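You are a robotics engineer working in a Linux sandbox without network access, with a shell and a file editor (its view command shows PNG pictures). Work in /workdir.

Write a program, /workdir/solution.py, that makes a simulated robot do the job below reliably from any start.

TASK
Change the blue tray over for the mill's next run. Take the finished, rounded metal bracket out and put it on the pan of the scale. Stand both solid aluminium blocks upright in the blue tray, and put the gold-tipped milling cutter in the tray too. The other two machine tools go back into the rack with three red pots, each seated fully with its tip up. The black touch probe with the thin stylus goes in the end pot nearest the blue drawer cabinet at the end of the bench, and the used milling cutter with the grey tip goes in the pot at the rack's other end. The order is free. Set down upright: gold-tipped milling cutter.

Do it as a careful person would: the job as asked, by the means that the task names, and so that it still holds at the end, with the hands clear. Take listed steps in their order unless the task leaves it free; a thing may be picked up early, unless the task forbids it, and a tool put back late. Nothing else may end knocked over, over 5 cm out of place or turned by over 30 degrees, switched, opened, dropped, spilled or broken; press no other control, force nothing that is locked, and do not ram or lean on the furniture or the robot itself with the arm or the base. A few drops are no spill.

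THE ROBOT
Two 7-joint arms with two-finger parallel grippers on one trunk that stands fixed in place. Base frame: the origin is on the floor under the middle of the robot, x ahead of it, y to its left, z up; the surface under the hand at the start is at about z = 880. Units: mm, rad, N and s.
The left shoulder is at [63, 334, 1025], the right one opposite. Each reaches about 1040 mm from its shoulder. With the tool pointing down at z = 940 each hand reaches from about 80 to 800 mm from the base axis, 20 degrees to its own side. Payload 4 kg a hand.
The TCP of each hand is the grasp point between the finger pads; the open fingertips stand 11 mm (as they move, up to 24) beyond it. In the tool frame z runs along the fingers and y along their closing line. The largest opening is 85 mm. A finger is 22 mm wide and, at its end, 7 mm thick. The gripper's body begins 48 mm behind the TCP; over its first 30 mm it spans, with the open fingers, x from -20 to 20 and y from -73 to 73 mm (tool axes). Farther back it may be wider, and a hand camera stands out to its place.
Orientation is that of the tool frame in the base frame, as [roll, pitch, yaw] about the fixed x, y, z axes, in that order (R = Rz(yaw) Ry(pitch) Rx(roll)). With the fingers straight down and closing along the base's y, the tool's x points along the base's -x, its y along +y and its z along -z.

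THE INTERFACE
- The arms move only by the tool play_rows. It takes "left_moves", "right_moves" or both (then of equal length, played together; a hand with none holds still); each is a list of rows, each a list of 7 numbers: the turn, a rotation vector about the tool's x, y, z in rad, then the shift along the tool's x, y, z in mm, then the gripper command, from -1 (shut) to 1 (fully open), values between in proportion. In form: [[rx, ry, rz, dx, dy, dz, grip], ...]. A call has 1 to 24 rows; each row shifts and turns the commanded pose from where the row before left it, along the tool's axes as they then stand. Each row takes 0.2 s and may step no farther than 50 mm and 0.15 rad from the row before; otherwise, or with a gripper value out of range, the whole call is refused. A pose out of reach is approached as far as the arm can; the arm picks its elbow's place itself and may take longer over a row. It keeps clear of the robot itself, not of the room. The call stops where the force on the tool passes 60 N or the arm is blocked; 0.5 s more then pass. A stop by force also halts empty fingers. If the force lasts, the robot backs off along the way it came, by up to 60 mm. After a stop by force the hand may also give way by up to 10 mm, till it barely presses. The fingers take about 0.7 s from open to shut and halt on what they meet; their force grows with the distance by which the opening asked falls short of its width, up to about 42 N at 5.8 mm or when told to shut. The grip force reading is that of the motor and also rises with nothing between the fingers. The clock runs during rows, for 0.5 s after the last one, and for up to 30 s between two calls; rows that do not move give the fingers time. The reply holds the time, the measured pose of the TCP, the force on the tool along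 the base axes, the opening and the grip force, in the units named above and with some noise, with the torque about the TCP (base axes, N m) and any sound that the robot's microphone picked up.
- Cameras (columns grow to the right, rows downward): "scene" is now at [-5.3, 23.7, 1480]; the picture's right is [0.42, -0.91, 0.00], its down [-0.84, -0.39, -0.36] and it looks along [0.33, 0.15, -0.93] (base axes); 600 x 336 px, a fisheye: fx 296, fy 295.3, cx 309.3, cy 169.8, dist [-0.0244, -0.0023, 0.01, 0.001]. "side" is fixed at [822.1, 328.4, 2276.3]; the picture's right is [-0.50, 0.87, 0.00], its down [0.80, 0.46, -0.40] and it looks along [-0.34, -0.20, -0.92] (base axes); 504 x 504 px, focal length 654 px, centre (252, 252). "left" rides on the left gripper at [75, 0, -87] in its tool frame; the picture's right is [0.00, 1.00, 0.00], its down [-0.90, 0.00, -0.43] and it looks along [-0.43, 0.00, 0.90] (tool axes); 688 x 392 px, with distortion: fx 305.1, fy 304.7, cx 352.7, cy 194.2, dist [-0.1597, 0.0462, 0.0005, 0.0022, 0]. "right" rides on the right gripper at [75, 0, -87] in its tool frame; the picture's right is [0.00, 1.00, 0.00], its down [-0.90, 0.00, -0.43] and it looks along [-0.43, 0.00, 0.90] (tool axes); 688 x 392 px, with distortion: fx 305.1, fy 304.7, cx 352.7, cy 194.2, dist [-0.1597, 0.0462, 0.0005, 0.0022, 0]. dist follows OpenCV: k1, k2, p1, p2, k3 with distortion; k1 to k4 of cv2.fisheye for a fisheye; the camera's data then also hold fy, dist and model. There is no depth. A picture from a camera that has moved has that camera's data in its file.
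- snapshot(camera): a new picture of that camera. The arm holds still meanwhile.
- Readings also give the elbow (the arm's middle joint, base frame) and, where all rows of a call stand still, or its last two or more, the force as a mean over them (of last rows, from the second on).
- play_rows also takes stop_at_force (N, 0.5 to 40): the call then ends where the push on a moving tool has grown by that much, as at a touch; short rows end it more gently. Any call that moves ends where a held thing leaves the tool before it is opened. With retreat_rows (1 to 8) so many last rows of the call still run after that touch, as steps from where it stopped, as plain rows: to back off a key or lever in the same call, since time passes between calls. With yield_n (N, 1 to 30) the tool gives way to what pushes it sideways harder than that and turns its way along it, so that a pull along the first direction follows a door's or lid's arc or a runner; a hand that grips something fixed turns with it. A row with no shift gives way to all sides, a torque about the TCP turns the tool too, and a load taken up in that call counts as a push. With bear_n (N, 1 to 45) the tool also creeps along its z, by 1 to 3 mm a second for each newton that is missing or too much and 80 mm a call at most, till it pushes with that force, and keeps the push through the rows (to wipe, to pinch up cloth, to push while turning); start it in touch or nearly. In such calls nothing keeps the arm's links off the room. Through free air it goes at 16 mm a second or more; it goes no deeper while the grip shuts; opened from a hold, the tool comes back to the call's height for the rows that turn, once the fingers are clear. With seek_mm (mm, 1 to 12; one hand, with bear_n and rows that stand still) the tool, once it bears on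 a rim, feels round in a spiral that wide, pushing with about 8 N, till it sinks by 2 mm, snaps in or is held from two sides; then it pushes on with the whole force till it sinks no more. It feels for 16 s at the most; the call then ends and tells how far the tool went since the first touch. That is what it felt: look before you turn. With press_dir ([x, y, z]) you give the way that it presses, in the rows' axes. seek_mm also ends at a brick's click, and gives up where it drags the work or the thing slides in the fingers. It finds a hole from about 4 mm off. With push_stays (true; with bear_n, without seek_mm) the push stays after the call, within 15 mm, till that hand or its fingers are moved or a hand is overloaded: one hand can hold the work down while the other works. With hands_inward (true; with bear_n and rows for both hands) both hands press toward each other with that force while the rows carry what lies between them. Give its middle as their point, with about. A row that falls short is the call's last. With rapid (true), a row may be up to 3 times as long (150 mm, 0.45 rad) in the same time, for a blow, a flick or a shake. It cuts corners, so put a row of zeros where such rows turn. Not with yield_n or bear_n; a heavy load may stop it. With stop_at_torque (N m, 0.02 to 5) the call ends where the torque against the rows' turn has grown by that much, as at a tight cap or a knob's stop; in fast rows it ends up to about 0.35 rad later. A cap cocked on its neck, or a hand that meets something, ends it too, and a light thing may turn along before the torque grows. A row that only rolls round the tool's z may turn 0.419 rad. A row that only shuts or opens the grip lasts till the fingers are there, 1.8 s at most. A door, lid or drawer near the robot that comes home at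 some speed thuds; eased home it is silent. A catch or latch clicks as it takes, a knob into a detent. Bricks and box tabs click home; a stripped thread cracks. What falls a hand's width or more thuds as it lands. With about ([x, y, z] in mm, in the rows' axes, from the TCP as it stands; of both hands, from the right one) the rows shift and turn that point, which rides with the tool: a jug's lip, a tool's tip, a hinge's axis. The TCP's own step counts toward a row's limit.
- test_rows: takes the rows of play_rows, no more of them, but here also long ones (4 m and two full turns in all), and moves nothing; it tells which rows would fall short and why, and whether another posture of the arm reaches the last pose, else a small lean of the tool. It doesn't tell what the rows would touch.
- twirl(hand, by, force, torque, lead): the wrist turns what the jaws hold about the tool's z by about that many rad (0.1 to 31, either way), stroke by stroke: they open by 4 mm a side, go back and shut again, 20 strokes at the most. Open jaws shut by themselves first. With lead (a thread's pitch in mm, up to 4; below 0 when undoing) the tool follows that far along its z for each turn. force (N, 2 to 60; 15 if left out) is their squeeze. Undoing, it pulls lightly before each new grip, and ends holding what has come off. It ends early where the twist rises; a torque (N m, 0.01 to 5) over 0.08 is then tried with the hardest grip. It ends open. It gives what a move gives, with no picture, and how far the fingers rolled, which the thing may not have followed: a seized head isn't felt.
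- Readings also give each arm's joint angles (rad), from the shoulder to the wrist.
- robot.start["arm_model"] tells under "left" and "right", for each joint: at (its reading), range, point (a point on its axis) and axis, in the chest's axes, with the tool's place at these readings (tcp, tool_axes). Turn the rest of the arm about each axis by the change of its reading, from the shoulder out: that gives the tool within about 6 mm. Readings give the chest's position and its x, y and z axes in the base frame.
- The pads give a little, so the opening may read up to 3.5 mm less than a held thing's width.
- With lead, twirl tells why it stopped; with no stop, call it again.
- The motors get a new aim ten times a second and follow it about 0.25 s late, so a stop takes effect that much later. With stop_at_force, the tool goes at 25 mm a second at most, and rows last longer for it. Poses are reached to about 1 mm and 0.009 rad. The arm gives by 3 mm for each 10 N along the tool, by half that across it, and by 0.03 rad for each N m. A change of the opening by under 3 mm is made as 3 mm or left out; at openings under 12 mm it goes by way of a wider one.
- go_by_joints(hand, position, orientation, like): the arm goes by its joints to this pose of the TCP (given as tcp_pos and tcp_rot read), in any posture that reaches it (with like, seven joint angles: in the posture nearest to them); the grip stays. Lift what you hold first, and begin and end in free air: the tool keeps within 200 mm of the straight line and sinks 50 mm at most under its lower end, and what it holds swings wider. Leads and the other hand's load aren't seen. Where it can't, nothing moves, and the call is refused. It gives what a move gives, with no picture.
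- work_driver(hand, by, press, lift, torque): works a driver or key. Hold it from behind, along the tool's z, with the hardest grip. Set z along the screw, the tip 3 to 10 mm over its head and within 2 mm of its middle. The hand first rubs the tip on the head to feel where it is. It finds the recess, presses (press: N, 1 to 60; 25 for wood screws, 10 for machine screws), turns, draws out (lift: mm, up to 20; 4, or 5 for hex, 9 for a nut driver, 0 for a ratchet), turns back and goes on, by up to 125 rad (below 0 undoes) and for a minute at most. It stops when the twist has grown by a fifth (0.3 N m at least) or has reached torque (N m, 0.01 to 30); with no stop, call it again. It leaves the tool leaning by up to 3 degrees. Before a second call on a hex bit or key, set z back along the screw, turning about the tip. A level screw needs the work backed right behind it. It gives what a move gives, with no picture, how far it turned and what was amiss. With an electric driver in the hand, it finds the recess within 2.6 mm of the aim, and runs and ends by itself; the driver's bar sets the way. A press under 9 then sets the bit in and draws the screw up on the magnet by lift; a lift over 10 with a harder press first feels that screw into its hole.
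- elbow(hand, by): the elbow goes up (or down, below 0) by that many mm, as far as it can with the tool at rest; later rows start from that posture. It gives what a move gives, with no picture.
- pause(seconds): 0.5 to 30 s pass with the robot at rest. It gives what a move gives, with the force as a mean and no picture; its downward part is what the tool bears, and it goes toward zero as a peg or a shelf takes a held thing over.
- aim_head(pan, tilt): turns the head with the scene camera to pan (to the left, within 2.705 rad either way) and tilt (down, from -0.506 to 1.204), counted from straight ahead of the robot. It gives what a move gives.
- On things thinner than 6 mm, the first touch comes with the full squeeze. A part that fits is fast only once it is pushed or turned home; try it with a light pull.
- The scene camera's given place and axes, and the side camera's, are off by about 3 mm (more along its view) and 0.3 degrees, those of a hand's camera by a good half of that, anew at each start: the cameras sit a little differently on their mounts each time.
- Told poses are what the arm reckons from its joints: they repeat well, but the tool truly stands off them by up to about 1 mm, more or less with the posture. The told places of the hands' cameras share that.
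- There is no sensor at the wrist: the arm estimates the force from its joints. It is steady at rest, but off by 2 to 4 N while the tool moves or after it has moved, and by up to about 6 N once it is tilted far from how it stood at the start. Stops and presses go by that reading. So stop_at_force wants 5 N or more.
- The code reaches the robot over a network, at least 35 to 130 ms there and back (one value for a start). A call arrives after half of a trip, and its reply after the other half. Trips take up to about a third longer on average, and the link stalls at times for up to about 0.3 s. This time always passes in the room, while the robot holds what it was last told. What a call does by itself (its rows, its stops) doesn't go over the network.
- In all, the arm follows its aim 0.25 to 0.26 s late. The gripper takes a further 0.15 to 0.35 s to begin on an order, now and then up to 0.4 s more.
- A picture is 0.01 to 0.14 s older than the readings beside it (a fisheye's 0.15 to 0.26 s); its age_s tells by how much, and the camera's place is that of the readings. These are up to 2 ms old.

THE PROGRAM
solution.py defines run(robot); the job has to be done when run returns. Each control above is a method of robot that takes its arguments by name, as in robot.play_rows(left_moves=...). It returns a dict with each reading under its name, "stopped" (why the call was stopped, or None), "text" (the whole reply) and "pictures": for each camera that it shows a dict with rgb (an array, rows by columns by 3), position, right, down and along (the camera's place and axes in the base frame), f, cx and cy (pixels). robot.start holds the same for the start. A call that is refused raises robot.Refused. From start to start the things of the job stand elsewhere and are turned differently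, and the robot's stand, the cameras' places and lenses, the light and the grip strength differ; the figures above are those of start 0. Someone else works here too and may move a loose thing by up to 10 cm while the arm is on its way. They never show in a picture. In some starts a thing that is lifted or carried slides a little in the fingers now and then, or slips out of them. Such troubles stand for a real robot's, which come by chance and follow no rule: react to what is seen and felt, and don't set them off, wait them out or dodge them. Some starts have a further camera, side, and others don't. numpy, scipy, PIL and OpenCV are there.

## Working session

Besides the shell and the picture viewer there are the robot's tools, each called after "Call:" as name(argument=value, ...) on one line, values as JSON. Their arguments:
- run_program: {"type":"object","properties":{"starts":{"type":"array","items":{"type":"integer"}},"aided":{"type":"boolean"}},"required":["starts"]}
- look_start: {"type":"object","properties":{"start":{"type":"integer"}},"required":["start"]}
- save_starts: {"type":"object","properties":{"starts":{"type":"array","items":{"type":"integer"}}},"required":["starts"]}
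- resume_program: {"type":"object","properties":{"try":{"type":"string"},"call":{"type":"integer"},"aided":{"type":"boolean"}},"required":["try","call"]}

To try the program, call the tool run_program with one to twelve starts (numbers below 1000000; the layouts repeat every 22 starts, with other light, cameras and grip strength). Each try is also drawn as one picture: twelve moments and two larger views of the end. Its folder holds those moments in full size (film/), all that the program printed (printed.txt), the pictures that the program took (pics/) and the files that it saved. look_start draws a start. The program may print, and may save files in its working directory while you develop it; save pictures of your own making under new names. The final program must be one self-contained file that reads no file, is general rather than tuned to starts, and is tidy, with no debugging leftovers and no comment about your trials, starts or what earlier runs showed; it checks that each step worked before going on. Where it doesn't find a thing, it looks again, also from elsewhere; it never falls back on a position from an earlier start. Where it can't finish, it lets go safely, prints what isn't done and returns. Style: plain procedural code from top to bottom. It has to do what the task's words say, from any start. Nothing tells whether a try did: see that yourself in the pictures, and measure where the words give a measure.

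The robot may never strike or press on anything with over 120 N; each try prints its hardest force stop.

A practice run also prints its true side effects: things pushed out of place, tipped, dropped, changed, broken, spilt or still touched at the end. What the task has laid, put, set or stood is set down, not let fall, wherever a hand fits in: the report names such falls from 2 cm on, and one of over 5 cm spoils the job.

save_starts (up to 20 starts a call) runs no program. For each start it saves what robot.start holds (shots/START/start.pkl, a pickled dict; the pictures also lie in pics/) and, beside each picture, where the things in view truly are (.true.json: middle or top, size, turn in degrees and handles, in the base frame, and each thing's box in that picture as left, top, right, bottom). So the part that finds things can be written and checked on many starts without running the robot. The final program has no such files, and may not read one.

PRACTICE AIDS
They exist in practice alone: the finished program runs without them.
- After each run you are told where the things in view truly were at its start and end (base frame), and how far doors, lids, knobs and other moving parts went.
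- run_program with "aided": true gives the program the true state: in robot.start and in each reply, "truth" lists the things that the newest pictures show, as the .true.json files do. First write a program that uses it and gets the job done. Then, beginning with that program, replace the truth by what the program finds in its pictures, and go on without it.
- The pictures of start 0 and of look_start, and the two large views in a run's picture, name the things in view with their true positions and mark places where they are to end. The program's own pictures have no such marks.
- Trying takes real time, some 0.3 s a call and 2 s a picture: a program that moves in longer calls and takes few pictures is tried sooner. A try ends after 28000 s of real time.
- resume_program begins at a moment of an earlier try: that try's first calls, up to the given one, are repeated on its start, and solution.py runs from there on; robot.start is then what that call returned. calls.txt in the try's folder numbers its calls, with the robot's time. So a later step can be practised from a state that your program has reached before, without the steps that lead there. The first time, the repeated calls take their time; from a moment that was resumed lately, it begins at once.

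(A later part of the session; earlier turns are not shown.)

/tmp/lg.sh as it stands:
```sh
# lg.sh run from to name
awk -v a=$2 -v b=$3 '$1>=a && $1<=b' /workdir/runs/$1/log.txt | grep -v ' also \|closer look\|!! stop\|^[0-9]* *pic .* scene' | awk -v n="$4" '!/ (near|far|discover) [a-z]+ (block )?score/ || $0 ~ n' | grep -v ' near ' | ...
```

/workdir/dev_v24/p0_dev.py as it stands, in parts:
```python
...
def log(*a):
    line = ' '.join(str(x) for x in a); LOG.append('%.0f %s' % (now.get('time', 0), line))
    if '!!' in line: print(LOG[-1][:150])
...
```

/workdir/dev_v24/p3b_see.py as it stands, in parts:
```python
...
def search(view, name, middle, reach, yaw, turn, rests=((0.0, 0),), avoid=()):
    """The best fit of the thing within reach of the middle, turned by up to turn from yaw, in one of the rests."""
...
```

Call:
run_program(starts=[612,613,614,615,616,617,618,619,620,621,622,623])

```text
start 612: the program ran to its end; ended at 487 s after 189 calls; force stops 0; side effects: none; picture: runs/026_start612/film.png
truly, at the start (base frame, mm): milled bracket middle [522.0, -100.0, 932.0], turned 90.0 degrees; parts scale pan top [532.0, 430.0, 985.0], turned 90.0 degrees; aluminium block middle [249.0, 231.0, 930.0], turned -73.0 degrees; parts tray top [522.0, -100.0, 884.0], turned 92.0 degrees; aluminium block middle [407.0, 169.0, 930.0], turned -172.0 degrees; used milling cutter middle [701.0, 28.0, 951.0], turned -180.0 degrees; right tool rack pot top [240.0, 20.0, 892.0], turned 90.0 degrees; touch probe middle [630.0, 146.0, 958.0], turned -62.0 degrees; left tool rack pot top [240.0, -220.0, 892.0], turned 90.0 degrees; gold-tipped milling cutter middle [240.0, -100.0, 964.0], turned 90.0 degrees; parts tray middle [522.0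, -100.0, 910.0], turned 92.0 degrees; parts scale middle [552.0, 430.0, 1090.0], turned 90.0 degrees; oil brush middle [280.0, -450.0, 979.0], turned 90.0 degrees
truly, at the end (base frame, mm): milled bracket middle [532.0, 419.0, 1033.0], turned 119.0 degrees; parts scale pan top [532.0, 430.0, 985.0], turned 90.0 degrees; aluminium block middle [531.0, -193.0, 934.0], turned -179.0 degrees; parts tray top [522.0, -100.0, 884.0], turned 92.0 degrees; aluminium block middle [519.0, -3.0, 934.0], turned -178.0 degrees; used milling cutter middle [241.0, 19.0, 964.0], turned 119.0 degrees; right tool rack pot top [240.0, 20.0, 892.0], turned 90.0 degrees; touch probe middle [241.0, -219.0, 971.0], turned 59.0 degrees; left tool rack pot top [240.0, -220.0, 892.0], turned 90.0 degrees; gold-tipped milling cutter middle [564.0, -99.0, 955.0], turned 153.0 degrees; measuring jug middle [300.0, -650.0, 952.0], turned 110.0 degrees; oil brush middle [280.0, -450.0, 979.0], turned 90.0 degrees; lid middle [310.0, -860.0, 1063.0], turned 90.0 degrees; brush pot middle [280.0, -450.0, 935.0], turned 90.0 degrees; coolant concentrate bottle middle [310.0, -860.0, 974.0], turned 90.0 degrees
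truly, parts that move: parts scale tare button slides from 0 (shut) to 2 (open) mm: -0 at the start, -0 to -0 on the way, -0 at the end
The tray is changed over.
sim 487 s, real 830 s, 38 pictures brl fil ser usl prr gol

start 613: the program ran to its end; ended at 505 s after 192 calls; force stops 0; side effects: none; picture: runs/026_start613/film.png
truly, at the start (base frame, mm): milled bracket middle [470.0, -49.0, 932.0], turned 90.0 degrees; parts scale pan top [480.0, 481.0, 985.0], turned 90.0 degrees; aluminium block middle [223.0, 323.0, 930.0], turned 83.0 degrees; parts tray top [470.0, -49.0, 884.0], turned 92.0 degrees; aluminium block middle [373.0, 195.0, 930.0], turned 35.0 degrees; used milling cutter middle [737.0, -49.0, 951.0], turned -13.0 degrees; right tool rack pot top [240.0, -30.0, 892.0], turned 90.0 degrees; touch probe middle [650.0, 139.0, 958.0], turned 35.0 degrees; left tool rack pot top [240.0, -270.0, 892.0], turned 90.0 degrees; gold-tipped milling cutter middle [240.0, -150.0, 964.0], turned 90.0 degrees; oil brush middle [280.0, -500.0, 979.0], turned 90.0 degrees; brush pot middle [280.0, -500.0, 935.0], turned 90.0 degrees; oil dish middle [450.0, -480.0, 898.0], turned 90.0 degrees; parts tray middle [470.0, -49.0, 910.0], turned 92.0 degrees; parts scale middle [500.0, 481.0, 1090.0], turned 90.0 degrees; measuring jug middle [300.0, -700.0, 952.0], turned 110.0 degrees
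truly, at the end (base frame, mm): milled bracket middle [483.0, 480.0, 1033.0], turned 90.0 degrees; parts scale pan top [480.0, 481.0, 985.0], turned 90.0 degrees; aluminium block middle [467.0, 48.0, 934.0], turned 2.0 degrees; parts tray top [470.0, -49.0, 884.0], turned 92.0 degrees; aluminium block middle [474.0, -144.0, 934.0], turned 2.0 degrees; used milling cutter middle [240.0, -31.0, 964.0], turned 137.0 degrees; right tool rack pot top [240.0, -30.0, 892.0], turned 90.0 degrees; touch probe middle [240.0, -272.0, 971.0], turned -145.0 degrees; left tool rack pot top [240.0, -270.0, 892.0], turned 90.0 degrees; gold-tipped milling cutter middle [508.0, -48.0, 955.0], turned 62.0 degrees; oil brush middle [280.0, -500.0, 979.0], turned 90.0 degrees; measuring jug middle [300.0, -700.0, 952.0], turned 110.0 degrees; brush pot middle [280.0, -500.0, 935.0], turned 90.0 degrees; lid middle [310.0, -910.0, 1063.0], turned 90.0 degrees
truly, parts that move: height gauge slider slides from 0 (shut) to 160 (open) mm: 2.3 at the start, 2.3 to 2.3 on the way, 2.3 at the end; parts scale tare button slides from 0 (shut) to 2 (open) mm: -0 at the start, -0 to -0 on the way, -0 at the end
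The tray is changed over.
sim 505 s, real 883 s, 38 pictures brl fir sel usr prr gor

start 614: the program ran to its end; ended at 482 s after 187 calls; force stops 0; side effects: none; picture: runs/026_start614/film.png
truly, at the start (base frame, mm): milled bracket middle [470.0, -47.0, 932.0], turned 90.0 degrees; parts scale pan top [480.0, 483.0, 985.0], turned 90.0 degrees; aluminium block middle [235.0, 359.0, 930.0], turned 89.0 degrees; parts tray top [470.0, -47.0, 884.0], turned 92.0 degrees; aluminium block middle [361.0, 216.0, 930.0], turned -100.0 degrees; used milling cutter middle [663.0, 75.0, 951.0], turned -20.0 degrees; right tool rack pot top [240.0, 20.0, 892.0], turned 90.0 degrees; touch probe middle [557.0, 238.0, 958.0], turned -65.0 degrees; left tool rack pot top [240.0, -220.0, 892.0], turned 90.0 degrees; gold-tipped milling cutter middle [240.0, -100.0, 964.0], turned 90.0 degrees; parts tray middle [470.0, -47.0, 910.0], turned 92.0 degrees; parts scale middle [500.0, 483.0, 1090.0], turned 90.0 degrees; oil brush middle [280.0, -450.0, 979.0], turned 90.0 degrees; brush pot middle [280.0, -450.0, 935.0], turned 90.0 degrees; oil dish middle [450.0, -430.0, 898.0], turned 90.0 degrees
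truly, at the end (base frame, mm): milled bracket middle [477.0, 470.0, 1033.0], turned 90.0 degrees; parts scale pan top [480.0, 483.0, 985.0], turned 90.0 degrees; aluminium block middle [467.0, 49.0, 934.0], turned 2.0 degrees; parts tray top [470.0, -47.0, 884.0], turned 92.0 degrees; aluminium block middle [473.0, -142.0, 934.0], turned -178.0 degrees; used milling cutter middle [239.0, 18.0, 964.0], turned -50.0 degrees; right tool rack pot top [240.0, 20.0, 892.0], turned 90.0 degrees; touch probe middle [240.0, -222.0, 971.0], turned 25.0 degrees; left tool rack pot top [240.0, -220.0, 892.0], turned 90.0 degrees; gold-tipped milling cutter middle [508.0, -47.0, 955.0], turned 152.0 degrees; measuring jug middle [300.0, -650.0, 952.0], turned 110.0 degrees; oil brush middle [280.0, -450.0, 979.0], turned 90.0 degrees; lid middle [310.0, -860.0, 1063.0], turned 90.0 degrees; brush pot middle [280.0, -450.0, 935.0], turned 90.0 degrees; coolant concentrate bottle middle [310.0, -860.0, 974.0], turned 90.0 degrees
truly, parts that move: height gauge slider slides from 0 (shut) to 160 (open) mm: 2.3 at the start, 2.3 to 2.3 on the way, 2.3 at the end; parts scale tare button slides from 0 (shut) to 2 (open) mm: -0 at the start, -0 to -0 on the way, -0 at the end
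The tray is changed over.
sim 481 s, real 830 s, 38 pictures brl fil ser usl prr gol

start 615: the program ran to its end; ended at 610 s after 215 calls; force stops 0; side effects: none; picture: runs/026_start615/film.png
truly, at the start (base frame, mm): milled bracket middle [601.0, -250.0, 932.0], turned 90.0 degrees; parts scale pan top [611.0, 280.0, 985.0], turned 90.0 degrees; aluminium block middle [436.0, -170.0, 930.0], turned 87.0 degrees; parts tray top [601.0, -250.0, 884.0], turned 92.0 degrees; aluminium block middle [541.0, 24.0, 930.0], turned -48.0 degrees; used milling cutter middle [813.0, -213.0, 951.0], turned -29.0 degrees; right tool rack pot top [290.0, -130.0, 892.0], turned 90.0 degrees; touch probe middle [794.0, -44.0, 958.0], turned 61.0 degrees; left tool rack pot top [290.0, -370.0, 892.0], turned 90.0 degrees; gold-tipped milling cutter middle [290.0, -250.0, 964.0], turned 90.0 degrees; parts scale middle [631.0, 280.0, 1090.0], turned 90.0 degrees; parts tray middle [601.0, -250.0, 910.0], turned 92.0 degrees
truly, at the end (base frame, mm): milled bracket middle [617.0, 218.0, 1033.0], turned -120.0 degrees; parts scale pan top [611.0, 280.0, 985.0], turned 90.0 degrees; aluminium block middle [601.0, -352.0, 934.0], turned -178.0 degrees; parts tray top [601.0, -250.0, 884.0], turned 92.0 degrees; aluminium block middle [622.0, -11.0, 930.0], turned -47.0 degrees; used milling cutter middle [289.0, -128.0, 964.0], turned -89.0 degrees; right tool rack pot top [290.0, -130.0, 892.0], turned 90.0 degrees; touch probe middle [289.0, -370.0, 971.0], turned 90.0 degrees; left tool rack pot top [290.0, -370.0, 892.0], turned 90.0 degrees; gold-tipped milling cutter middle [595.0, -249.0, 955.0], turned 92.0 degrees; oil brush middle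 [330.0, -600.0, 979.0], turned 90.0 degrees; brush pot middle [330.0, -600.0, 935.0], turned 90.0 degrees; measuring jug middle [350.0, -800.0, 952.0], turned 110.0 degrees
truly, parts that move: height gauge slider slides from 0 (shut) to 160 (open) mm: 2.3 at the start, 2.3 to 2.3 on the way, 2.3 at the end; parts scale tare button slides from 0 (shut) to 2 (open) mm: -0 at the start, -0 to -0 on the way, -0 at the end
Not done: second block
sim 610 s, real 1171 s, 41 pictures brr usr prr fir fir sel gor

start 616: the program ran to its end; ended at 1017 s after 367 calls; force stops 0; side effects: none; picture: runs/026_start616/film.png
truly, at the start (base frame, mm): milled bracket middle [470.0, -146.0, 932.0], turned 90.0 degrees; parts scale pan top [480.0, 384.0, 985.0], turned 90.0 degrees; aluminium block middle [304.0, 106.0, 930.0], turned 43.0 degrees; parts tray top [470.0, -146.0, 884.0], turned 92.0 degrees; aluminium block middle [503.0, 125.0, 930.0], turned 38.0 degrees; used milling cutter middle [656.0, -162.0, 951.0], turned -65.0 degrees; right tool rack pot top [240.0, -80.0, 892.0], turned 90.0 degrees; touch probe middle [625.0, 21.0, 958.0], turned -171.0 degrees; left tool rack pot top [240.0, -320.0, 892.0], turned 90.0 degrees; gold-tipped milling cutter middle [240.0, -200.0, 964.0], turned 90.0 degrees; parts tray middle [470.0, -146.0, 910.0], turned 92.0 degrees; parts scale middle [500.0, 384.0, 1090.0], turned 90.0 degrees; oil brush middle [280.0, -550.0, 979.0], turned 90.0 degrees
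truly, at the end (base frame, mm): milled bracket middle [479.0, 371.0, 1033.0], turned 90.0 degrees; parts scale pan top [480.0, 384.0, 985.0], turned 90.0 degrees; aluminium block middle [472.0, -245.0, 934.0], turned 1.0 degrees; aluminium block middle [465.0, -50.0, 934.0], turned 3.0 degrees; used milling cutter middle [241.0, -80.0, 964.0], turned 25.0 degrees; right tool rack pot top [240.0, -80.0, 892.0], turned 90.0 degrees; touch probe middle [240.0, -319.0, 971.0], turned 149.0 degrees; left tool rack pot top [240.0, -320.0, 892.0], turned 90.0 degrees; gold-tipped milling cutter middle [468.0, -147.0, 955.0], turned 92.0 degrees; oil brush middle [280.0, -550.0, 979.0], turned 90.0 degrees; brush pot middle [280.0, -550.0, 935.0], turned 90.0 degrees; measuring jug middle [300.0, -750.0, 952.0], turned 110.0 degrees; lid middle [310.0, -960.0, 1063.0], turned 90.0 degrees
truly, parts that move: height gauge slider slides from 0 (shut) to 160 (open) mm: 2.3 at the start, 2.3 to 2.3 on the way, 2.3 at the end; parts scale tare button slides from 0 (shut) to 2 (open) mm: -0 at the start, -0 to -0 on the way, -0 at the end
368    !! stop move stopped in row 7 (right hand): the held thing left the tool; the commanded pose is now the measured one
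368    !! lost probe [626.51  25.94 944.61   0.    -0.     0.  ]
426      !! fallen probe score 0.41 share 1.00 [672.7    4.16 921.82  -0.45   1.78   0.  ]
426      !! fallen probe score 0.23 share 1.00 [697.31  -5.06 888.49   0.    -0.28   0.22]
465      !! fallen probe score 0.15 share 0.55 [612.27 -13.08 909.79  -3.12   1.76  -0.  ]
465      !! fallen probe score 0.11 share 0.94 [541.69 -11.67 909.9    0.     0.08   0.1 ]
501      !! fallen probe score 0.09 share 0.46 [611.74 -26.52 905.44  -3.07   1.4    0.  ]
501      !! fallen probe score 0.19 share 1.00 [683.93 -15.6  880.     0.     0.    -0.  ]
538      !! fallen probe score 0.09 share 0.63 [614.78 -22.13 911.07  -3.11   1.56   0.  ]
538      !! fallen probe score 0.18 share 1.00 [707.   -16.2  905.29   0.    -0.29  -0.07]
576      !! fallen probe score 0.42 share 1.00 [674.09   2.26 921.74  -0.46   1.78   0.  ]
576      !! fallen probe score 0.23 share 1.00 [693.53  -2.77 883.24   0.    -0.02  -0.17]
608      !! fallen probe score 0.04 share 0.45 [589.16 147.81 880.33   1.13   1.1   -0.  ]
608      !! fallen probe score 0.14 share 0.90 [629.03 220.64 922.52   0.    -0.18   0.14]
641      !! fallen probe score 0.07 share 0.44 [562.38 167.68 921.68   0.69   1.78  -0.  ]
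641      !! fallen probe score 0.13 share 0.98 [590.15 225.54 934.04   0.     0.28   0.27]
678      !! fallen probe score 0.21 share 0.44 [602.01 -31.57 921.96  -3.03   1.7    0.  ]
678      !! fallen probe score 0.12 share 0.89 [544.47  -1.08 894.5    0.    -0.     0.29]
714      !! fallen probe score 0.21 share 0.41 [600.6  -22.76 911.03  -3.09   1.56  -0.  ]
714      !! fallen probe score 0.21 share 0.79 [535.21 -56.6  886.04   0.     0.1   -0.3 ]
751      !! fallen probe score 0.39 share 1.00 [672.7    5.1  922.26  -0.45   1.79  -0.  ]
751      !! fallen probe score 0.23 share 1.00 [701.41 -14.5  884.27   0.    -0.12   0.09]
852      !! swing probe score 0.34 share 0.57 [763.06 -31.72 934.29  -0.45  -0.19  -0.  ]
The tray is changed over.
sim 1017 s, real 1467 s, 62 pictures brl fir sel usr prr prl prr prr gor

start 617: the program ran to its end; ended at 1328 s after 502 calls; force stops 0; side effects: none; picture: runs/026_start617/film.png
truly, at the start (base frame, mm): milled bracket middle [470.0, -83.0, 932.0], turned 90.0 degrees; parts scale pan top [480.0, 447.0, 985.0], turned 90.0 degrees; aluminium block middle [214.0, 128.0, 930.0], turned -85.0 degrees; parts tray top [470.0, -83.0, 884.0], turned 92.0 degrees; aluminium block middle [456.0, 148.0, 930.0], turned 0.0 degrees; used milling cutter middle [704.0, -9.0, 951.0], turned 100.0 degrees; right tool rack pot top [240.0, -30.0, 892.0], turned 90.0 degrees; touch probe middle [634.0, 192.0, 958.0], turned 151.0 degrees; left tool rack pot top [240.0, -270.0, 892.0], turned 90.0 degrees; gold-tipped milling cutter middle [240.0, -150.0, 964.0], turned 90.0 degrees; parts scale middle [500.0, 447.0, 1090.0], turned 90.0 degrees; parts tray middle [470.0, -83.0, 910.0], turned 92.0 degrees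; oil brush middle [280.0, -500.0, 979.0], turned 90.0 degrees; parts scale tare button middle [643.0, 507.0, 944.0], slid to -0.0 (shut 0.0, open 2.0); brush pot middle [280.0, -500.0, 935.0], turned 90.0 degrees
truly, at the end (base frame, mm): milled bracket middle [472.0, 452.0, 1033.0], turned 90.0 degrees; parts scale pan top [480.0, 447.0, 985.0], turned 90.0 degrees; aluminium block middle [472.0, -181.0, 934.0], turned 2.0 degrees; aluminium block middle [446.0, -45.0, 934.0], turned -20.0 degrees; used milling cutter middle [240.0, -30.0, 964.0], turned -140.0 degrees; right tool rack pot top [240.0, -30.0, 892.0], turned 90.0 degrees; touch probe middle [241.0, -268.0, 971.0], turned 158.0 degrees; left tool rack pot top [240.0, -270.0, 892.0], turned 90.0 degrees; gold-tipped milling cutter middle [240.0, -150.0, 964.0], turned 90.0 degrees; oil brush middle [280.0, -500.0, 979.0], turned 90.0 degrees; measuring jug middle [300.0, -700.0, 952.0], turned 110.0 degrees; brush pot middle [280.0, -500.0, 935.0], turned 90.0 degrees; lid middle [310.0, -910.0, 1063.0], turned 90.0 degrees
truly, parts that move: parts scale tare button slides from 0 (shut) to 2 (open) mm: -0 at the start, -0 to -0 on the way, -0 at the end; height gauge slider slides from 0 (shut) to 160 (open) mm: 2.3 at the start, 2.3 to 2.3 on the way, 2.3 at the end
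389    !! stop move stopped in row 15 (left hand): the held thing left the tool; the commanded pose is now the measured one
389    !! lost probe [ 403.56  -82.1  1005.5    -1.55   -0.      0.01]
442      !! fallen probe score 0.09 share 0.73 [546.63 213.89 901.38   2.28   1.19  -0.  ]
442      !! fallen probe score 0.12 share 1.00 [594.51 274.53 937.67   0.     0.27   0.33]
474      !! fallen probe score 0.17 share 0.62 [ 398.76 -165.56  914.42    1.22    1.54   -0.  ]
474      !! fallen probe score 0.12 share 0.95 [ 421.74 -188.86  933.48    0.      0.02   -0.35]
507      !! fallen probe score 0.08 share 0.66 [607.29 240.39 911.97   2.56   1.58   0.  ]
507      !! fallen probe score 0.12 share 1.00 [685.71 162.06 914.11   0.    -0.19  -0.15]
537      !! fallen probe score 0.21 share 0.95 [ 405.73 -108.04  920.26   -3.07    1.31    0.  ]
537      !! fallen probe score 0.14 share 0.90 [380.88 -68.54 920.31   0.     0.17   0.15]
569      !! fallen probe score 0.19 share 0.75 [527.01 -65.88 942.34   1.4    1.94   0.  ]
569      !! fallen probe score 0.12 share 0.99 [468.57 -20.22 944.66   0.03   0.51   0.  ]
601      !! fallen probe score 0.42 share 0.94 [448.64   7.8  905.95   0.38   1.27  -0.  ]
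601      !! fallen probe score 0.19 share 1.00 [500.5   53.59 905.38   0.    -0.03   0.1 ]
637      !! fallen probe score 0.22 share 1.00 [277.63 135.33 912.52  -1.57   1.59   0.  ]
637      !! fallen probe score 0.24 share 0.98 [274.42   7.68 882.22   0.     0.11  -0.12]
675      !! fallen probe score 0.28 share 0.78 [239.61 -18.8  958.28  -1.89   2.08   0.  ]
675      !! fallen probe score 0.32 share 1.00 [287.11 -73.88 933.44  -2.81   0.54  -0.  ]
705      !! fallen probe score 0.26 share 0.97 [ 269.37 -187.67  906.9    -1.7     0.65   -0.  ]
705      !! fallen probe score 0.35 share 1.00 [ 260.79 -264.98  925.51    0.      0.07   -0.14]
740      !! fallen probe score 0.23 share 0.45 [ 331.85 -162.41  925.88    0.04    1.78    0.  ]
740      !! fallen probe score 0.13 share 0.88 [ 539.93 -203.96  911.05    0.     -0.18   -0.07]
1232      !! swing probe score 0.55 share 0.96 [466.91  45.11 973.42   0.27   0.66   0.24]
Not done: gold
sim 1328 s, real 1756 s, 78 pictures brl fil ser usr prl prr prl prr prl prl prl prr prr prr prr prl prl prr prr

start 618: the program ran to its end; ended at 551 s after 214 calls; force stops 0; side effects: none; picture: runs/026_start618/film.png
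truly, at the start (base frame, mm): milled bracket middle [570.0, -148.0, 932.0], turned 90.0 degrees; parts scale pan top [580.0, 382.0, 985.0], turned 90.0 degrees; aluminium block middle [418.0, 55.0, 930.0], turned 3.0 degrees; parts tray top [570.0, -148.0, 884.0], turned 92.0 degrees; aluminium block middle [563.0, 125.0, 930.0], turned 64.0 degrees; used milling cutter middle [745.0, -133.0, 951.0], turned 123.0 degrees; right tool rack pot top [340.0, -80.0, 892.0], turned 90.0 degrees; touch probe middle [703.0, 94.0, 958.0], turned -50.0 degrees; left tool rack pot top [340.0, -320.0, 892.0], turned 90.0 degrees; gold-tipped milling cutter middle [340.0, -200.0, 964.0], turned 90.0 degrees; parts tray middle [570.0, -148.0, 910.0], turned 92.0 degrees; parts scale middle [600.0, 382.0, 1090.0], turned 90.0 degrees; oil brush middle [380.0, -550.0, 979.0], turned 90.0 degrees
truly, at the end (base frame, mm): milled bracket middle [602.0, 310.0, 1033.0], turned -121.0 degrees; parts scale pan top [580.0, 382.0, 985.0], turned 90.0 degrees; aluminium block middle [572.0, -240.0, 934.0], turned 2.0 degrees; aluminium block middle [570.0, -53.0, 934.0], turned 2.0 degrees; used milling cutter middle [340.0, -78.0, 964.0], turned 63.0 degrees; right tool rack pot top [340.0, -80.0, 892.0], turned 90.0 degrees; touch probe middle [341.0, -319.0, 971.0], turned -50.0 degrees; left tool rack pot top [340.0, -320.0, 892.0], turned 90.0 degrees; gold-tipped milling cutter middle [529.0, -149.0, 955.0], turned 92.0 degrees; oil brush middle [380.0, -550.0, 979.0], turned 90.0 degrees; brush pot middle [380.0, -550.0, 935.0], turned 90.0 degrees; measuring jug middle [400.0, -750.0, 952.0], turned 110.0 degrees
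truly, parts that move: height gauge slider slides from 0 (shut) to 160 (open) mm: 2.3 at the start, 2.3 to 2.3 on the way, 2.3 at the end; parts scale tare button slides from 0 (shut) to 2 (open) mm: -0 at the start, -0 to -0 on the way, -0 at the end
122    !! stop move stopped in row 6 (left hand): the held thing left the tool; the commanded pose is now the measured one
122    !! lost bracket [ 568.36 -144.85  948.6    -1.56    0.      0.  ]
The tray is changed over.
sim 551 s, real 914 s, 42 pictures brl brl fir sel usr prr gol

start 619: the program ran to its end; ended at 670 s after 283 calls; force stops 0; side effects: none; picture: runs/026_start619/film.png
truly, at the start (base frame, mm): milled bracket middle [470.0, 2.0, 932.0], turned 90.0 degrees; parts scale pan top [480.0, 532.0, 985.0], turned 90.0 degrees; aluminium block middle [289.0, 268.0, 930.0], turned -32.0 degrees; parts tray top [470.0, 2.0, 884.0], turned 92.0 degrees; aluminium block middle [446.0, 236.0, 930.0], turned 94.0 degrees; used milling cutter middle [694.0, 55.0, 951.0], turned -5.0 degrees; right tool rack pot top [240.0, 20.0, 892.0], turned 90.0 degrees; touch probe middle [550.0, 254.0, 958.0], turned -143.0 degrees; left tool rack pot top [240.0, -220.0, 892.0], turned 90.0 degrees; gold-tipped milling cutter middle [240.0, -100.0, 964.0], turned 90.0 degrees; parts tray middle [470.0, 2.0, 910.0], turned 92.0 degrees; parts scale middle [500.0, 532.0, 1090.0], turned 90.0 degrees; oil brush middle [280.0, -450.0, 979.0], turned 90.0 degrees; brush pot middle [280.0, -450.0, 935.0], turned 90.0 degrees; oil dish middle [450.0, -430.0, 898.0], turned 90.0 degrees
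truly, at the end (base frame, mm): milled bracket middle [479.0, 535.0, 1033.0], turned 89.0 degrees; parts scale pan top [480.0, 532.0, 985.0], turned 90.0 degrees; aluminium block middle [471.0, -92.0, 934.0], turned -178.0 degrees; parts tray top [470.0, 2.0, 884.0], turned 92.0 degrees; aluminium block middle [471.0, 101.0, 934.0], turned 3.0 degrees; used milling cutter middle [240.0, 19.0, 964.0], turned -32.0 degrees; right tool rack pot top [240.0, 20.0, 892.0], turned 90.0 degrees; touch probe middle [240.0, -219.0, 971.0], turned 67.0 degrees; left tool rack pot top [240.0, -220.0, 892.0], turned 90.0 degrees; gold-tipped milling cutter middle [511.0, 4.0, 955.0], turned 152.0 degrees; measuring jug middle [300.0, -650.0, 952.0], turned 110.0 degrees; oil brush middle [280.0, -450.0, 979.0], turned 90.0 degrees; lid middle [310.0, -860.0, 1063.0], turned 90.0 degrees; brush pot middle [280.0, -450.0, 935.0], turned 90.0 degrees; coolant concentrate bottle middle [310.0, -860.0, 974.0], turned 90.0 degrees
truly, parts that move: height gauge slider slides from 0 (shut) to 160 (open) mm: 2.3 at the start, 2.3 to 2.3 on the way, 2.3 at the end; parts scale tare button slides from 0 (shut) to 2 (open) mm: -0 at the start, -0 to -0 on the way, -0 at the end
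348    !! stop move stopped in row 5 (left hand): the held thing left the tool; the commanded pose is now the measured one
348    !! lost used [ 621.03    4.66 1004.9    -0.09   -0.     -0.  ]
404    !! stop move stopped in row 10 (left hand): the held thing left the tool; the commanded pose is now the measured one
404    !! lost used [243.13  17.13 957.82  -1.57   0.    -0.  ]
528    !! lost probe [ 239.94 -223.04  938.74   -2.62    0.01    0.01]
The tray is changed over.
sim 670 s, real 1060 s, 58 pictures brl fil sel sel usl usl usl prl prr gol

start 620: the program ran to its end; ended at 681 s after 242 calls; force stops 0; side effects: none; picture: runs/026_start620/film.png
truly, at the start (base frame, mm): milled bracket middle [660.0, -150.0, 932.0], turned 90.0 degrees; parts scale pan top [670.0, 380.0, 985.0], turned 90.0 degrees; aluminium block middle [418.0, 216.0, 930.0], turned 137.0 degrees; parts tray top [660.0, -150.0, 884.0], turned 92.0 degrees; aluminium block middle [567.0, 76.0, 930.0], turned -19.0 degrees; used milling cutter middle [826.0, -80.0, 951.0], turned 43.0 degrees; right tool rack pot top [390.0, -30.0, 892.0], turned 90.0 degrees; touch probe middle [716.0, 137.0, 958.0], turned 82.0 degrees; left tool rack pot top [390.0, -270.0, 892.0], turned 90.0 degrees; gold-tipped milling cutter middle [390.0, -150.0, 964.0], turned 90.0 degrees; oil brush middle [430.0, -500.0, 979.0], turned 90.0 degrees; brush pot middle [430.0, -500.0, 935.0], turned 90.0 degrees; measuring jug middle [450.0, -700.0, 952.0], turned 110.0 degrees; lid middle [460.0, -910.0, 1063.0], turned 90.0 degrees; oil dish middle [600.0, -480.0, 898.0], turned 90.0 degrees; coolant concentrate bottle middle [460.0, -910.0, 974.0], turned 90.0 degrees
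truly, at the end (base frame, mm): milled bracket middle [666.0, 329.0, 1033.0], turned -119.0 degrees; parts scale pan top [670.0, 380.0, 985.0], turned 90.0 degrees; aluminium block middle [668.0, -249.0, 934.0], turned -178.0 degrees; parts tray top [660.0, -150.0, 884.0], turned 92.0 degrees; aluminium block middle [659.0, -50.0, 934.0], turned -177.0 degrees; used milling cutter middle [390.0, -28.0, 964.0], turned -17.0 degrees; right tool rack pot top [390.0, -30.0, 892.0], turned 90.0 degrees; touch probe middle [392.0, -271.0, 971.0], turned -38.0 degrees; left tool rack pot top [390.0, -270.0, 892.0], turned 90.0 degrees; gold-tipped milling cutter middle [622.0, -152.0, 955.0], turned 152.0 degrees; oil brush middle [430.0, -500.0, 979.0], turned 90.0 degrees
truly, parts that move: parts scale tare button slides from 0 (shut) to 2 (open) mm: -0 at the start, -0 to -0 on the way, -0 at the end; height gauge slider slides from 0 (shut) to 160 (open) mm: 2.3 at the start, 2.3 to 2.3 on the way, 2.3 at the end
The tray is changed over.
sim 681 s, real 1150 s, 46 pictures usr prl brl fil fir sel ser gor

start 621: the program ran to its end; ended at 768 s after 305 calls; force stops 0; side effects: parts tray was pushed out of place; picture: runs/026_start621/film.png
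truly, at the start (base frame, mm): milled bracket middle [572.0, -100.0, 932.0], turned 90.0 degrees; parts scale pan top [582.0, 430.0, 985.0], turned 90.0 degrees; aluminium block middle [239.0, 239.0, 930.0], turned 119.0 degrees; parts tray top [572.0, -100.0, 884.0], turned 92.0 degrees; aluminium block middle [372.0, 53.0, 930.0], turned -76.0 degrees; used milling cutter middle [737.0, 4.0, 951.0], turned -99.0 degrees; right tool rack pot top [240.0, 20.0, 892.0], turned 90.0 degrees; touch probe middle [637.0, 146.0, 958.0], turned -170.0 degrees; left tool rack pot top [240.0, -220.0, 892.0], turned 90.0 degrees; gold-tipped milling cutter middle [240.0, -100.0, 964.0], turned 90.0 degrees; oil brush middle [280.0, -450.0, 979.0], turned 90.0 degrees; brush pot middle [280.0, -450.0, 935.0], turned 90.0 degrees; oil dish middle [450.0, -430.0, 898.0], turned 90.0 degrees; measuring jug middle [300.0, -650.0, 952.0], turned 110.0 degrees; parts tray middle [572.0, -100.0, 910.0], turned 92.0 degrees
truly, at the end (base frame, mm): milled bracket middle [578.0, 435.0, 1033.0], turned -89.0 degrees; parts scale pan top [582.0, 430.0, 985.0], turned 90.0 degrees; aluminium block middle [637.0, 10.0, 934.0], turned -1.0 degrees; parts tray top [632.0, -87.0, 884.0], turned 89.0 degrees; aluminium block middle [628.0, -183.0, 934.0], turned 179.0 degrees; used milling cutter middle [241.0, 19.0, 964.0], turned -135.0 degrees; right tool rack pot top [240.0, 20.0, 892.0], turned 90.0 degrees; touch probe middle [239.0, -219.0, 971.0], turned -119.0 degrees; left tool rack pot top [240.0, -220.0, 892.0], turned 90.0 degrees; gold-tipped milling cutter middle [591.0, -86.0, 955.0], turned 157.0 degrees; measuring jug middle [300.0, -650.0, 952.0], turned 110.0 degrees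; oil brush middle [280.0, -450.0, 979.0], turned 90.0 degrees; lid middle [310.0, -860.0, 1063.0], turned 90.0 degrees; brush pot middle [280.0, -450.0, 935.0], turned 90.0 degrees; coolant concentrate bottle middle [310.0, -860.0, 974.0], turned 90.0 degrees
truly, parts that move: parts scale tare button slides from 0 (shut) to 2 (open) mm: -0 at the start, -0 to -0 on the way, -0 at the end
380    !! stop move stopped in row 10 (right hand): the held thing left the tool; the commanded pose is now the measured one
380    !! lost probe [417.94  98.67 947.8    0.37  -0.     0.  ]
498    !! lost gold [ 519.46 -106.26  960.81    2.12   -0.01    0.03]
612      !! fallen gold score 0.54 share 1.00 [448.76 -95.22 923.97   3.06   1.83   0.  ]
612      !! fallen gold score 0.37 share 1.00 [ 382.18 -105.98  880.37    0.     -0.29   -0.16]
663      !! swing gold score 0.44 share 0.66 [394.74 -92.5  937.42   3.07   0.25  -0.01]
The tray is changed over.
sim 768 s, real 1181 s, 57 pictures brl fir sel usl prr prr gol gor gol

start 622: the program ran to its end; ended at 524 s after 214 calls; force stops 0; side effects: none; picture: runs/026_start622/film.png
truly, at the start (base frame, mm): milled bracket middle [470.0, -113.0, 932.0], turned 90.0 degrees; parts scale pan top [480.0, 417.0, 985.0], turned 90.0 degrees; aluminium block middle [279.0, 76.0, 930.0], turned 90.0 degrees; parts tray top [470.0, -113.0, 884.0], turned 92.0 degrees; aluminium block middle [468.0, 117.0, 930.0], turned 0.0 degrees; used milling cutter middle [642.0, -17.0, 951.0], turned -171.0 degrees; right tool rack pot top [240.0, -80.0, 892.0], turned 90.0 degrees; touch probe middle [616.0, 122.0, 958.0], turned -11.0 degrees; left tool rack pot top [240.0, -320.0, 892.0], turned 90.0 degrees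; gold-tipped milling cutter middle [240.0, -200.0, 964.0], turned 90.0 degrees; parts tray middle [470.0, -113.0, 910.0], turned 92.0 degrees; parts scale middle [500.0, 417.0, 1090.0], turned 90.0 degrees
truly, at the end (base frame, mm): milled bracket middle [488.0, 415.0, 1033.0], turned 89.0 degrees; parts scale pan top [480.0, 417.0, 985.0], turned 90.0 degrees; aluminium block middle [476.0, -207.0, 934.0], turned 2.0 degrees; parts tray top [470.0, -113.0, 884.0], turned 92.0 degrees; aluminium block middle [469.0, -18.0, 934.0], turned 3.0 degrees; used milling cutter middle [241.0, -81.0, 964.0], turned -172.0 degrees; right tool rack pot top [240.0, -80.0, 892.0], turned 90.0 degrees; touch probe middle [241.0, -318.0, 971.0], turned -130.0 degrees; left tool rack pot top [240.0, -320.0, 892.0], turned 90.0 degrees; gold-tipped milling cutter middle [473.0, -111.0, 955.0], turned 89.0 degrees; oil brush middle [280.0, -550.0, 979.0], turned 90.0 degrees; brush pot middle [280.0, -550.0, 935.0], turned 90.0 degrees; measuring jug middle [300.0, -750.0, 952.0], turned 110.0 degrees; lid middle [310.0, -960.0, 1063.0], turned 90.0 degrees
truly, parts that move: height gauge slider slides from 0 (shut) to 160 (open) mm: 2.3 at the start, 2.3 to 2.3 on the way, 2.3 at the end; parts scale tare button slides from 0 (shut) to 2 (open) mm: -0 at the start, -0 to -0 on the way, -0 at the end
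125    !! stop move stopped in row 10 (left hand): the held thing left the tool; the commanded pose is now the measured one
125    !! lost bracket [ 470.56 -110.9   994.98   -1.56   -0.      0.  ]
The tray is changed over.
sim 524 s, real 927 s, 42 pictures brl brl fir sel usl prr gol

start 623: the program ran to its end; ended at 602 s after 246 calls; force stops 0; side effects: none; picture: runs/026_start623/film.png
truly, at the start (base frame, mm): milled bracket middle [520.0, 26.0, 932.0], turned 90.0 degrees; parts scale pan top [530.0, 556.0, 985.0], turned 90.0 degrees; aluminium block middle [319.0, 251.0, 930.0], turned 136.0 degrees; parts tray top [520.0, 26.0, 884.0], turned 92.0 degrees; aluminium block middle [503.0, 271.0, 930.0], turned -97.0 degrees; used milling cutter middle [740.0, 33.0, 951.0], turned 71.0 degrees; right tool rack pot top [290.0, 70.0, 892.0], turned 90.0 degrees; touch probe middle [608.0, 324.0, 958.0], turned 89.0 degrees; left tool rack pot top [290.0, -170.0, 892.0], turned 90.0 degrees; gold-tipped milling cutter middle [290.0, -50.0, 964.0], turned 90.0 degrees; parts tray middle [520.0, 26.0, 910.0], turned 92.0 degrees; parts scale middle [550.0, 556.0, 1090.0], turned 90.0 degrees; oil brush middle [330.0, -400.0, 979.0], turned 90.0 degrees; brush pot middle [330.0, -400.0, 935.0], turned 90.0 degrees
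truly, at the end (base frame, mm): milled bracket middle [529.0, 557.0, 1033.0], turned 61.0 degrees; parts scale pan top [530.0, 556.0, 985.0], turned 90.0 degrees; aluminium block middle [525.0, -72.0, 934.0], turned 2.0 degrees; aluminium block middle [517.0, 121.0, 934.0], turned -178.0 degrees; used milling cutter middle [292.0, 70.0, 964.0], turned -18.0 degrees; right tool rack pot top [290.0, 70.0, 892.0], turned 90.0 degrees; touch probe middle [291.0, -171.0, 971.0], turned -32.0 degrees; left tool rack pot top [290.0, -170.0, 892.0], turned 90.0 degrees; gold-tipped milling cutter middle [483.0, 25.0, 955.0], turned 92.0 degrees; lid middle [360.0, -810.0, 1063.0], turned 90.0 degrees; measuring jug middle [350.0, -600.0, 952.0], turned 110.0 degrees; oil brush middle [330.0, -400.0, 979.0], turned 90.0 degrees; brush pot middle [330.0, -400.0, 935.0], turned 90.0 degrees; coolant concentrate bottle middle [360.0, -810.0, 974.0], turned 90.0 degrees
truly, parts that move: spray bottle trigger turns from 0 (shut) to 20 (open) degrees: -0 at the start, -0 to -0 on the way, -0 at the end; height gauge slider slides from 0 (shut) to 160 (open) mm: 2.3 at the start, 2.3 to 2.3 on the way, 2.3 at the end; parts scale tare button slides from 0 (shut) to 2 (open) mm: -0 at the start, -0 to -0 on the way, -0 at the end
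221    !! stop move stopped in row 8 (left hand): the held thing left the tool; the commanded pose is now the measured one
221    !! lost first block [318.61 248.82 967.71  -0.77  -0.    -0.01]
394    !! stop move stopped in row 8 (left hand): the held thing left the tool; the commanded pose is now the measured one
394    !! lost used [737.93  30.62 960.4   -0.01  -0.    -0.  ]
The tray is changed over.
sim 602 s, real 988 s, 49 pictures brl fil fil sel usl usl prl gol
```

```bash
cd /workdir; sh /tmp/lg.sh 026_start621 455 530 gold | head -50; echo; grep ' == \|second block score\|closer' runs/026_start615/log.txt | awk '$1>330' | grep -v ' near ' | sed 's/  */ /g' | cut -c1-130
```

```text
460 == gold left lean 0.62 [383.5 -98.9 960. 530.2 -101.6 884. 2.1] merit 4
481 pic 37 left look_closely gold
481 far gold score 0.71 share 0.99 [242.47 -100.53 893. 0. 0. -0. ]
489 down [243. -100.3 978.8] F [0.2, -0.4, 0.0] w 85.2 0.1 
489 pic 38 left look_closely gold
491 shut [243. -100.1 978.8] F [0.1, -0.8, -0.4] w 43.6 44.7 
494 move [243.6 -100.1 1045.3] F [-0.6, 0.2, -9.1] w 40.0 44.9 
498 move [520.9 -104.3 1046.6] F [-9.8, -0.1, -7.1] w 13.7 44.5 
498 !! lost gold [519.46 -106.26 960.81 2.12 -0.01 0.03]
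501 open [520.9 -104.5 1046.2] F [-2.8, 0.0, -0.4] w 64.0 0.0 
504 pic 39 left look_closely gold
504 far gold score 0.20 share 0.95 [442.11 -100.11 877.63 2.12 0.13 0.09]
523 far gold score 0.17 share 1.00 [397.84 -81.6 880. 2.12 0. 0. ]

333 == first block right lean 0.0 [420.4 -80.7 968. 397. 11.3 880. 2.4] merit -2
408 == first block right lean 0.0 [ 540.4 -145.3 1008. 600.6 -347.4 884. 3.2] merit 10
470 == second block left lean 0.26 [474.3 24.8 954. 397. 24.6 880. -3.1] merit -2
497 far second block score 0.70 share 1.00 [544.93 24.51 880. -0.84 0. 0. ]
508 far second block score 0.57 share 0.65 [625.64 -11.12 880. -0.83 0. 0. ]
522 == gold right lean 0.62 [ 446.2 -251.9 960. 597.2 -250.4 884. 0. ] merit 21
```

View /workdir/runs/026_start621/film.png

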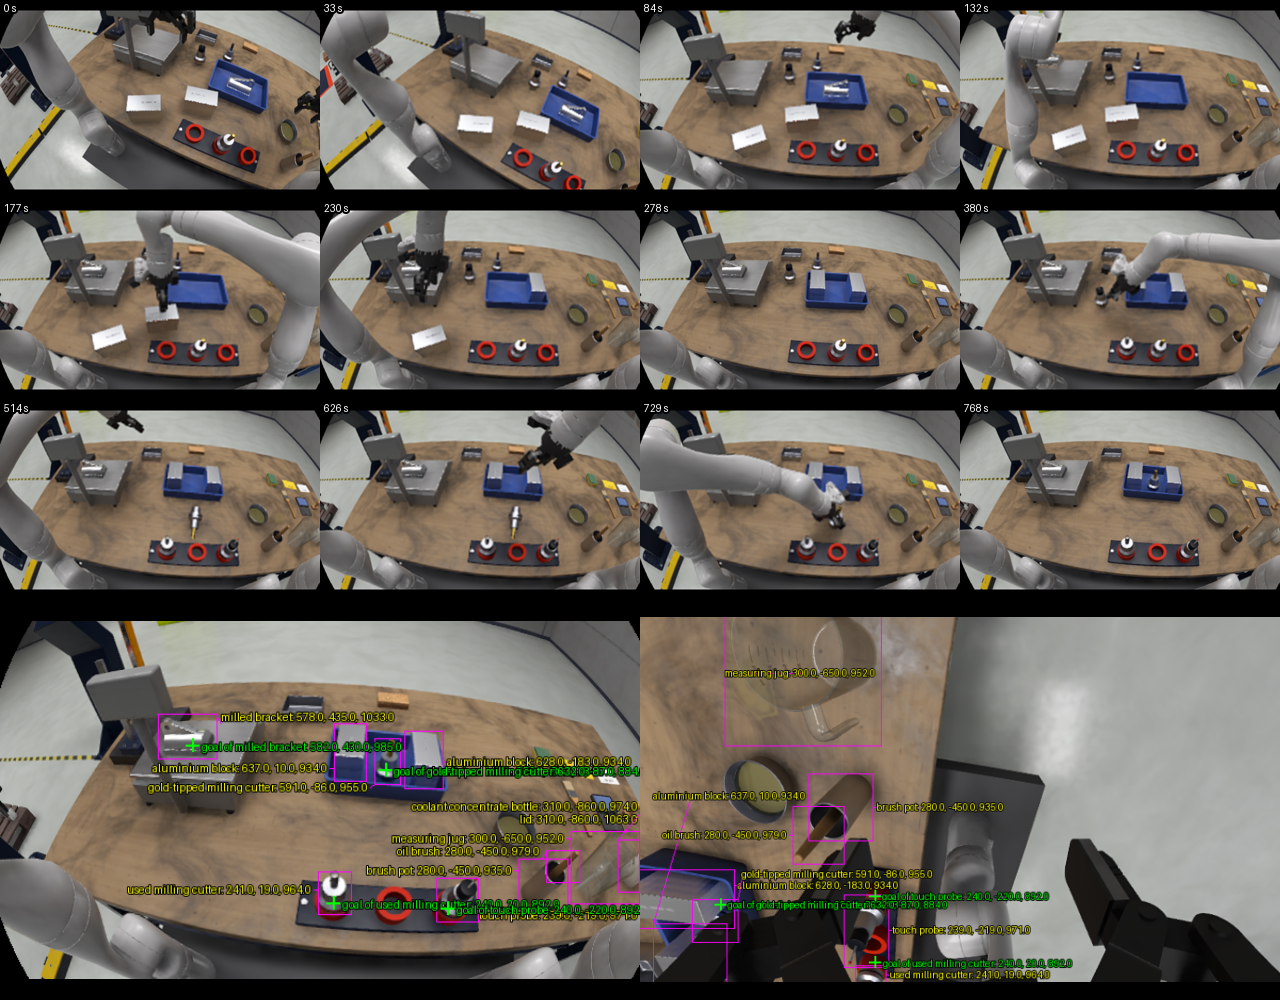

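```bash
cd /workdir; cat > /tmp/sl.py <<'EOF'
import glob, re, numpy as np
out = {}
for f in sorted(glob.glob('/workdir/runs/0[12][0-9]_*/log.txt')):
    r = f.split('/')[3]
    if int(r[:3]) not in (14, 16, 19, 21, 26, 20, 23, 17): continue
    cur = None
    for l in open(f):
        w = l.split()
        if len(w) < 2: continue
        nums = lambda: np.array(re.findall(r'-?\d+\.?\d*', l.split('[', 1)[1].split(']')[0]), float)
        if w[1] == '==':
            name = w[3] if w[3] == 'block' else w[2]; cur = dict(name=name, t=w[0], moves=[], ok='lean' in l and 'None' not in l and 'neck' not in l and 'shank' not in l)
        if not cur or not cur['ok']: continue
        m = re.search(r'(near|far) (?:first |second )?' + cur['name'] + r' score \S+ share \S+ \[(.*?)\]', l)
        if m and 'z0' not in cur: cur['foot'] = float(m.group(2).split()[2])
        if m and 'open' in cur and 'end' not in cur and m.group(1) == 'far':
            cur['end'] = float(m.group(2).split()[2]); W = [x[1] for x in cur['moves']]
            if min(W) > cur['w0'] - 6 and 'foot' in cur: out.setdefault(cur['name'], []).append((round(cur['open'] - cur['end'] - (cur['z0'] - cur['foot']), 1), r[4:], cur['t'], cur['w0'], W[0], W[-1]))
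            elif any(3 < x < cur['w0'] - 6 for x in W): print('partial', r, cur['t'], cur['name'], cur['w0'], W[:5])
        if w[1] == 'shut': cur['z0'] = nums()[2]; cur['w0'] = float(l.split(' w ')[1].split()[0])
        if w[1] == 'move' and 'z0' in cur: cur['moves'].append((nums()[2], float(l.split(' w ')[1].split()[0])))
        if w[1] == 'dropped': cur['ok'] = False
        if w[1] == 'open' and cur['moves']: cur['open'] = nums()[2]
for n, v in out.items():
    s = np.array([x[0] for x in v]); print(n, len(v), np.percentile(s, [5, 50, 90, 95, 100]), 'over 4:', (s > 4).sum())
    for x in sorted(v)[::-1][:5]: print('    ', x)
EOF
python3 /tmp/sl.py
```

```text
partial 014_start209 407 probe 42.5 [42.5, 42.5, 42.5, 5.0, 5.0]
partial 014_start209 479 gold 43.2 [32.8]
partial 016_start234 497 gold 43.1 [23.6]
partial 017_start221 415 probe 43.2 [42.8, 42.8, 16.8]
partial 017_start223 650 probe 43.2 [5.1]
partial 019_start301 322 used 43.2 [32.8]
partial 019_start301 372 used 43.2 [43.2, 43.2, 43.2, 32.8, 0.0]
partial 019_start301 684 used 47.2 [12.8]
partial 019_start302 162 used 43.2 [13.3]
partial 019_start302 220 used 42.8 [42.8, 42.8, 32.8]
partial 019_start306 294 used 43.2 [13.2]
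partial 019_start306 351 used 42.7 [42.7, 42.7, 42.7, 42.7, 42.7]
partial 019_start306 424 probe 42.7 [27.1]
partial 019_start310 519 gold 41.6 [18.5]
partial 020_start400 838 block 69.9 [11.2]
partial 020_start400 1147 used 43.1 [17.7, 0.0]
partial 020_start401 747 probe 42.8 [11.2, 5.2]
partial 020_start405 1083 used 43.3 [28.5]
partial 021_start510 916 gold 42.9 [32.4]
partial 021_start511 466 probe 42.7 [32.5]
partial 023_start409 285 used 42.8 [32.3, 0.0]
partial 023_start410 2359 gold 43.2 [22.3, 0.0]
partial 026_start616 331 probe 43.2 [32.4]
partial 026_start619 364 used 42.3 [42.3, 42.3, 22.1]
partial 026_start621 460 gold 43.6 [40.0, 13.7]
partial 026_start623 193 block 69.9 [4.4]
partial 026_start623 360 used 43.2 [32.4]
bracket 73 [-1.12  0.2   5.68  6.72 15.2 ] over 4: 10
     (np.float64(15.2), 'start409', '103', 16.0, 16.0, 16.0)
     (np.float64(15.1), 'start410', '2116', 16.1, 16.1, 16.1)
     (np.float64(11.9), 'start621', '95', 16.1, 16.1, 16.1)
     (np.float64(7.2), 'start510', '579', 16.0, 16.0, 16.0)
     (np.float64(6.4), 'start412', '105', 16.0, 16.0, 16.0)
block 160 [-4.805 -1.65   3.85   5.26  24.6  ] over 4: 16
     (np.float64(24.6), 'start410', '1896', 70.1, 70.1, 70.1)
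     (np.float64(21.5), 'start305', '212', 69.8, 69.8, 69.8)
     (np.float64(15.5), 'start408', '2086', 70.0, 70.0, 70.0)
     (np.float64(8.8), 'start402', '156', 69.9, 69.9, 69.9)
     (np.float64(8.8), 'start234', '232', 70.1, 70.1, 70.1)
used 68 [-4.0000e-01  1.0000e-01  5.3000e+00  8.7415e+01  1.3240e+02] over 4: 12
     (np.float64(132.4), 'start225', '97', 42.6, 42.6, 42.6)
     (np.float64(108.4), 'start223', '102', 43.2, 43.2, 43.2)
     (np.float64(98.7), 'start223', '215', 42.0, 41.7, 43.2)
     (np.float64(87.8), 'start226', '100', 43.2, 43.2, 43.2)
     (np.float64(86.7), 'start221', '100', 42.8, 42.8, 42.8)
probe 76 [ -1.25    0.3    24.4    66.725 187.   ] over 4: 21
     (np.float64(187.0), 'start223', '311', 43.2, 43.2, 42.3)
     (np.float64(118.4), 'start225', '391', 43.3, 43.3, 43.3)
     (np.float64(118.0), 'start226', '221', 43.2, 43.2, 43.2)
     (np.float64(117.8), 'start221', '223', 42.8, 42.8, 42.8)
     (np.float64(49.7), 'start510', '206', 42.9, 42.9, 39.4)
gold 57 [-0.44  0.    2.1   4.    6.8 ] over 4: 3
     (np.float64(6.8), 'start622', '454', 41.6, 41.6, 40.3)
     (np.float64(6.5), 'start305', '506', 42.9, 42.9, 41.3)
     (np.float64(4.4), 'start501', '451', 43.2, 43.2, 42.4)
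     (np.float64(3.9), 'start612', '418', 43.2, 43.2, 42.1)
     (np.float64(3.4), 'start621', '691', 43.2, 43.2, 42.4)
```

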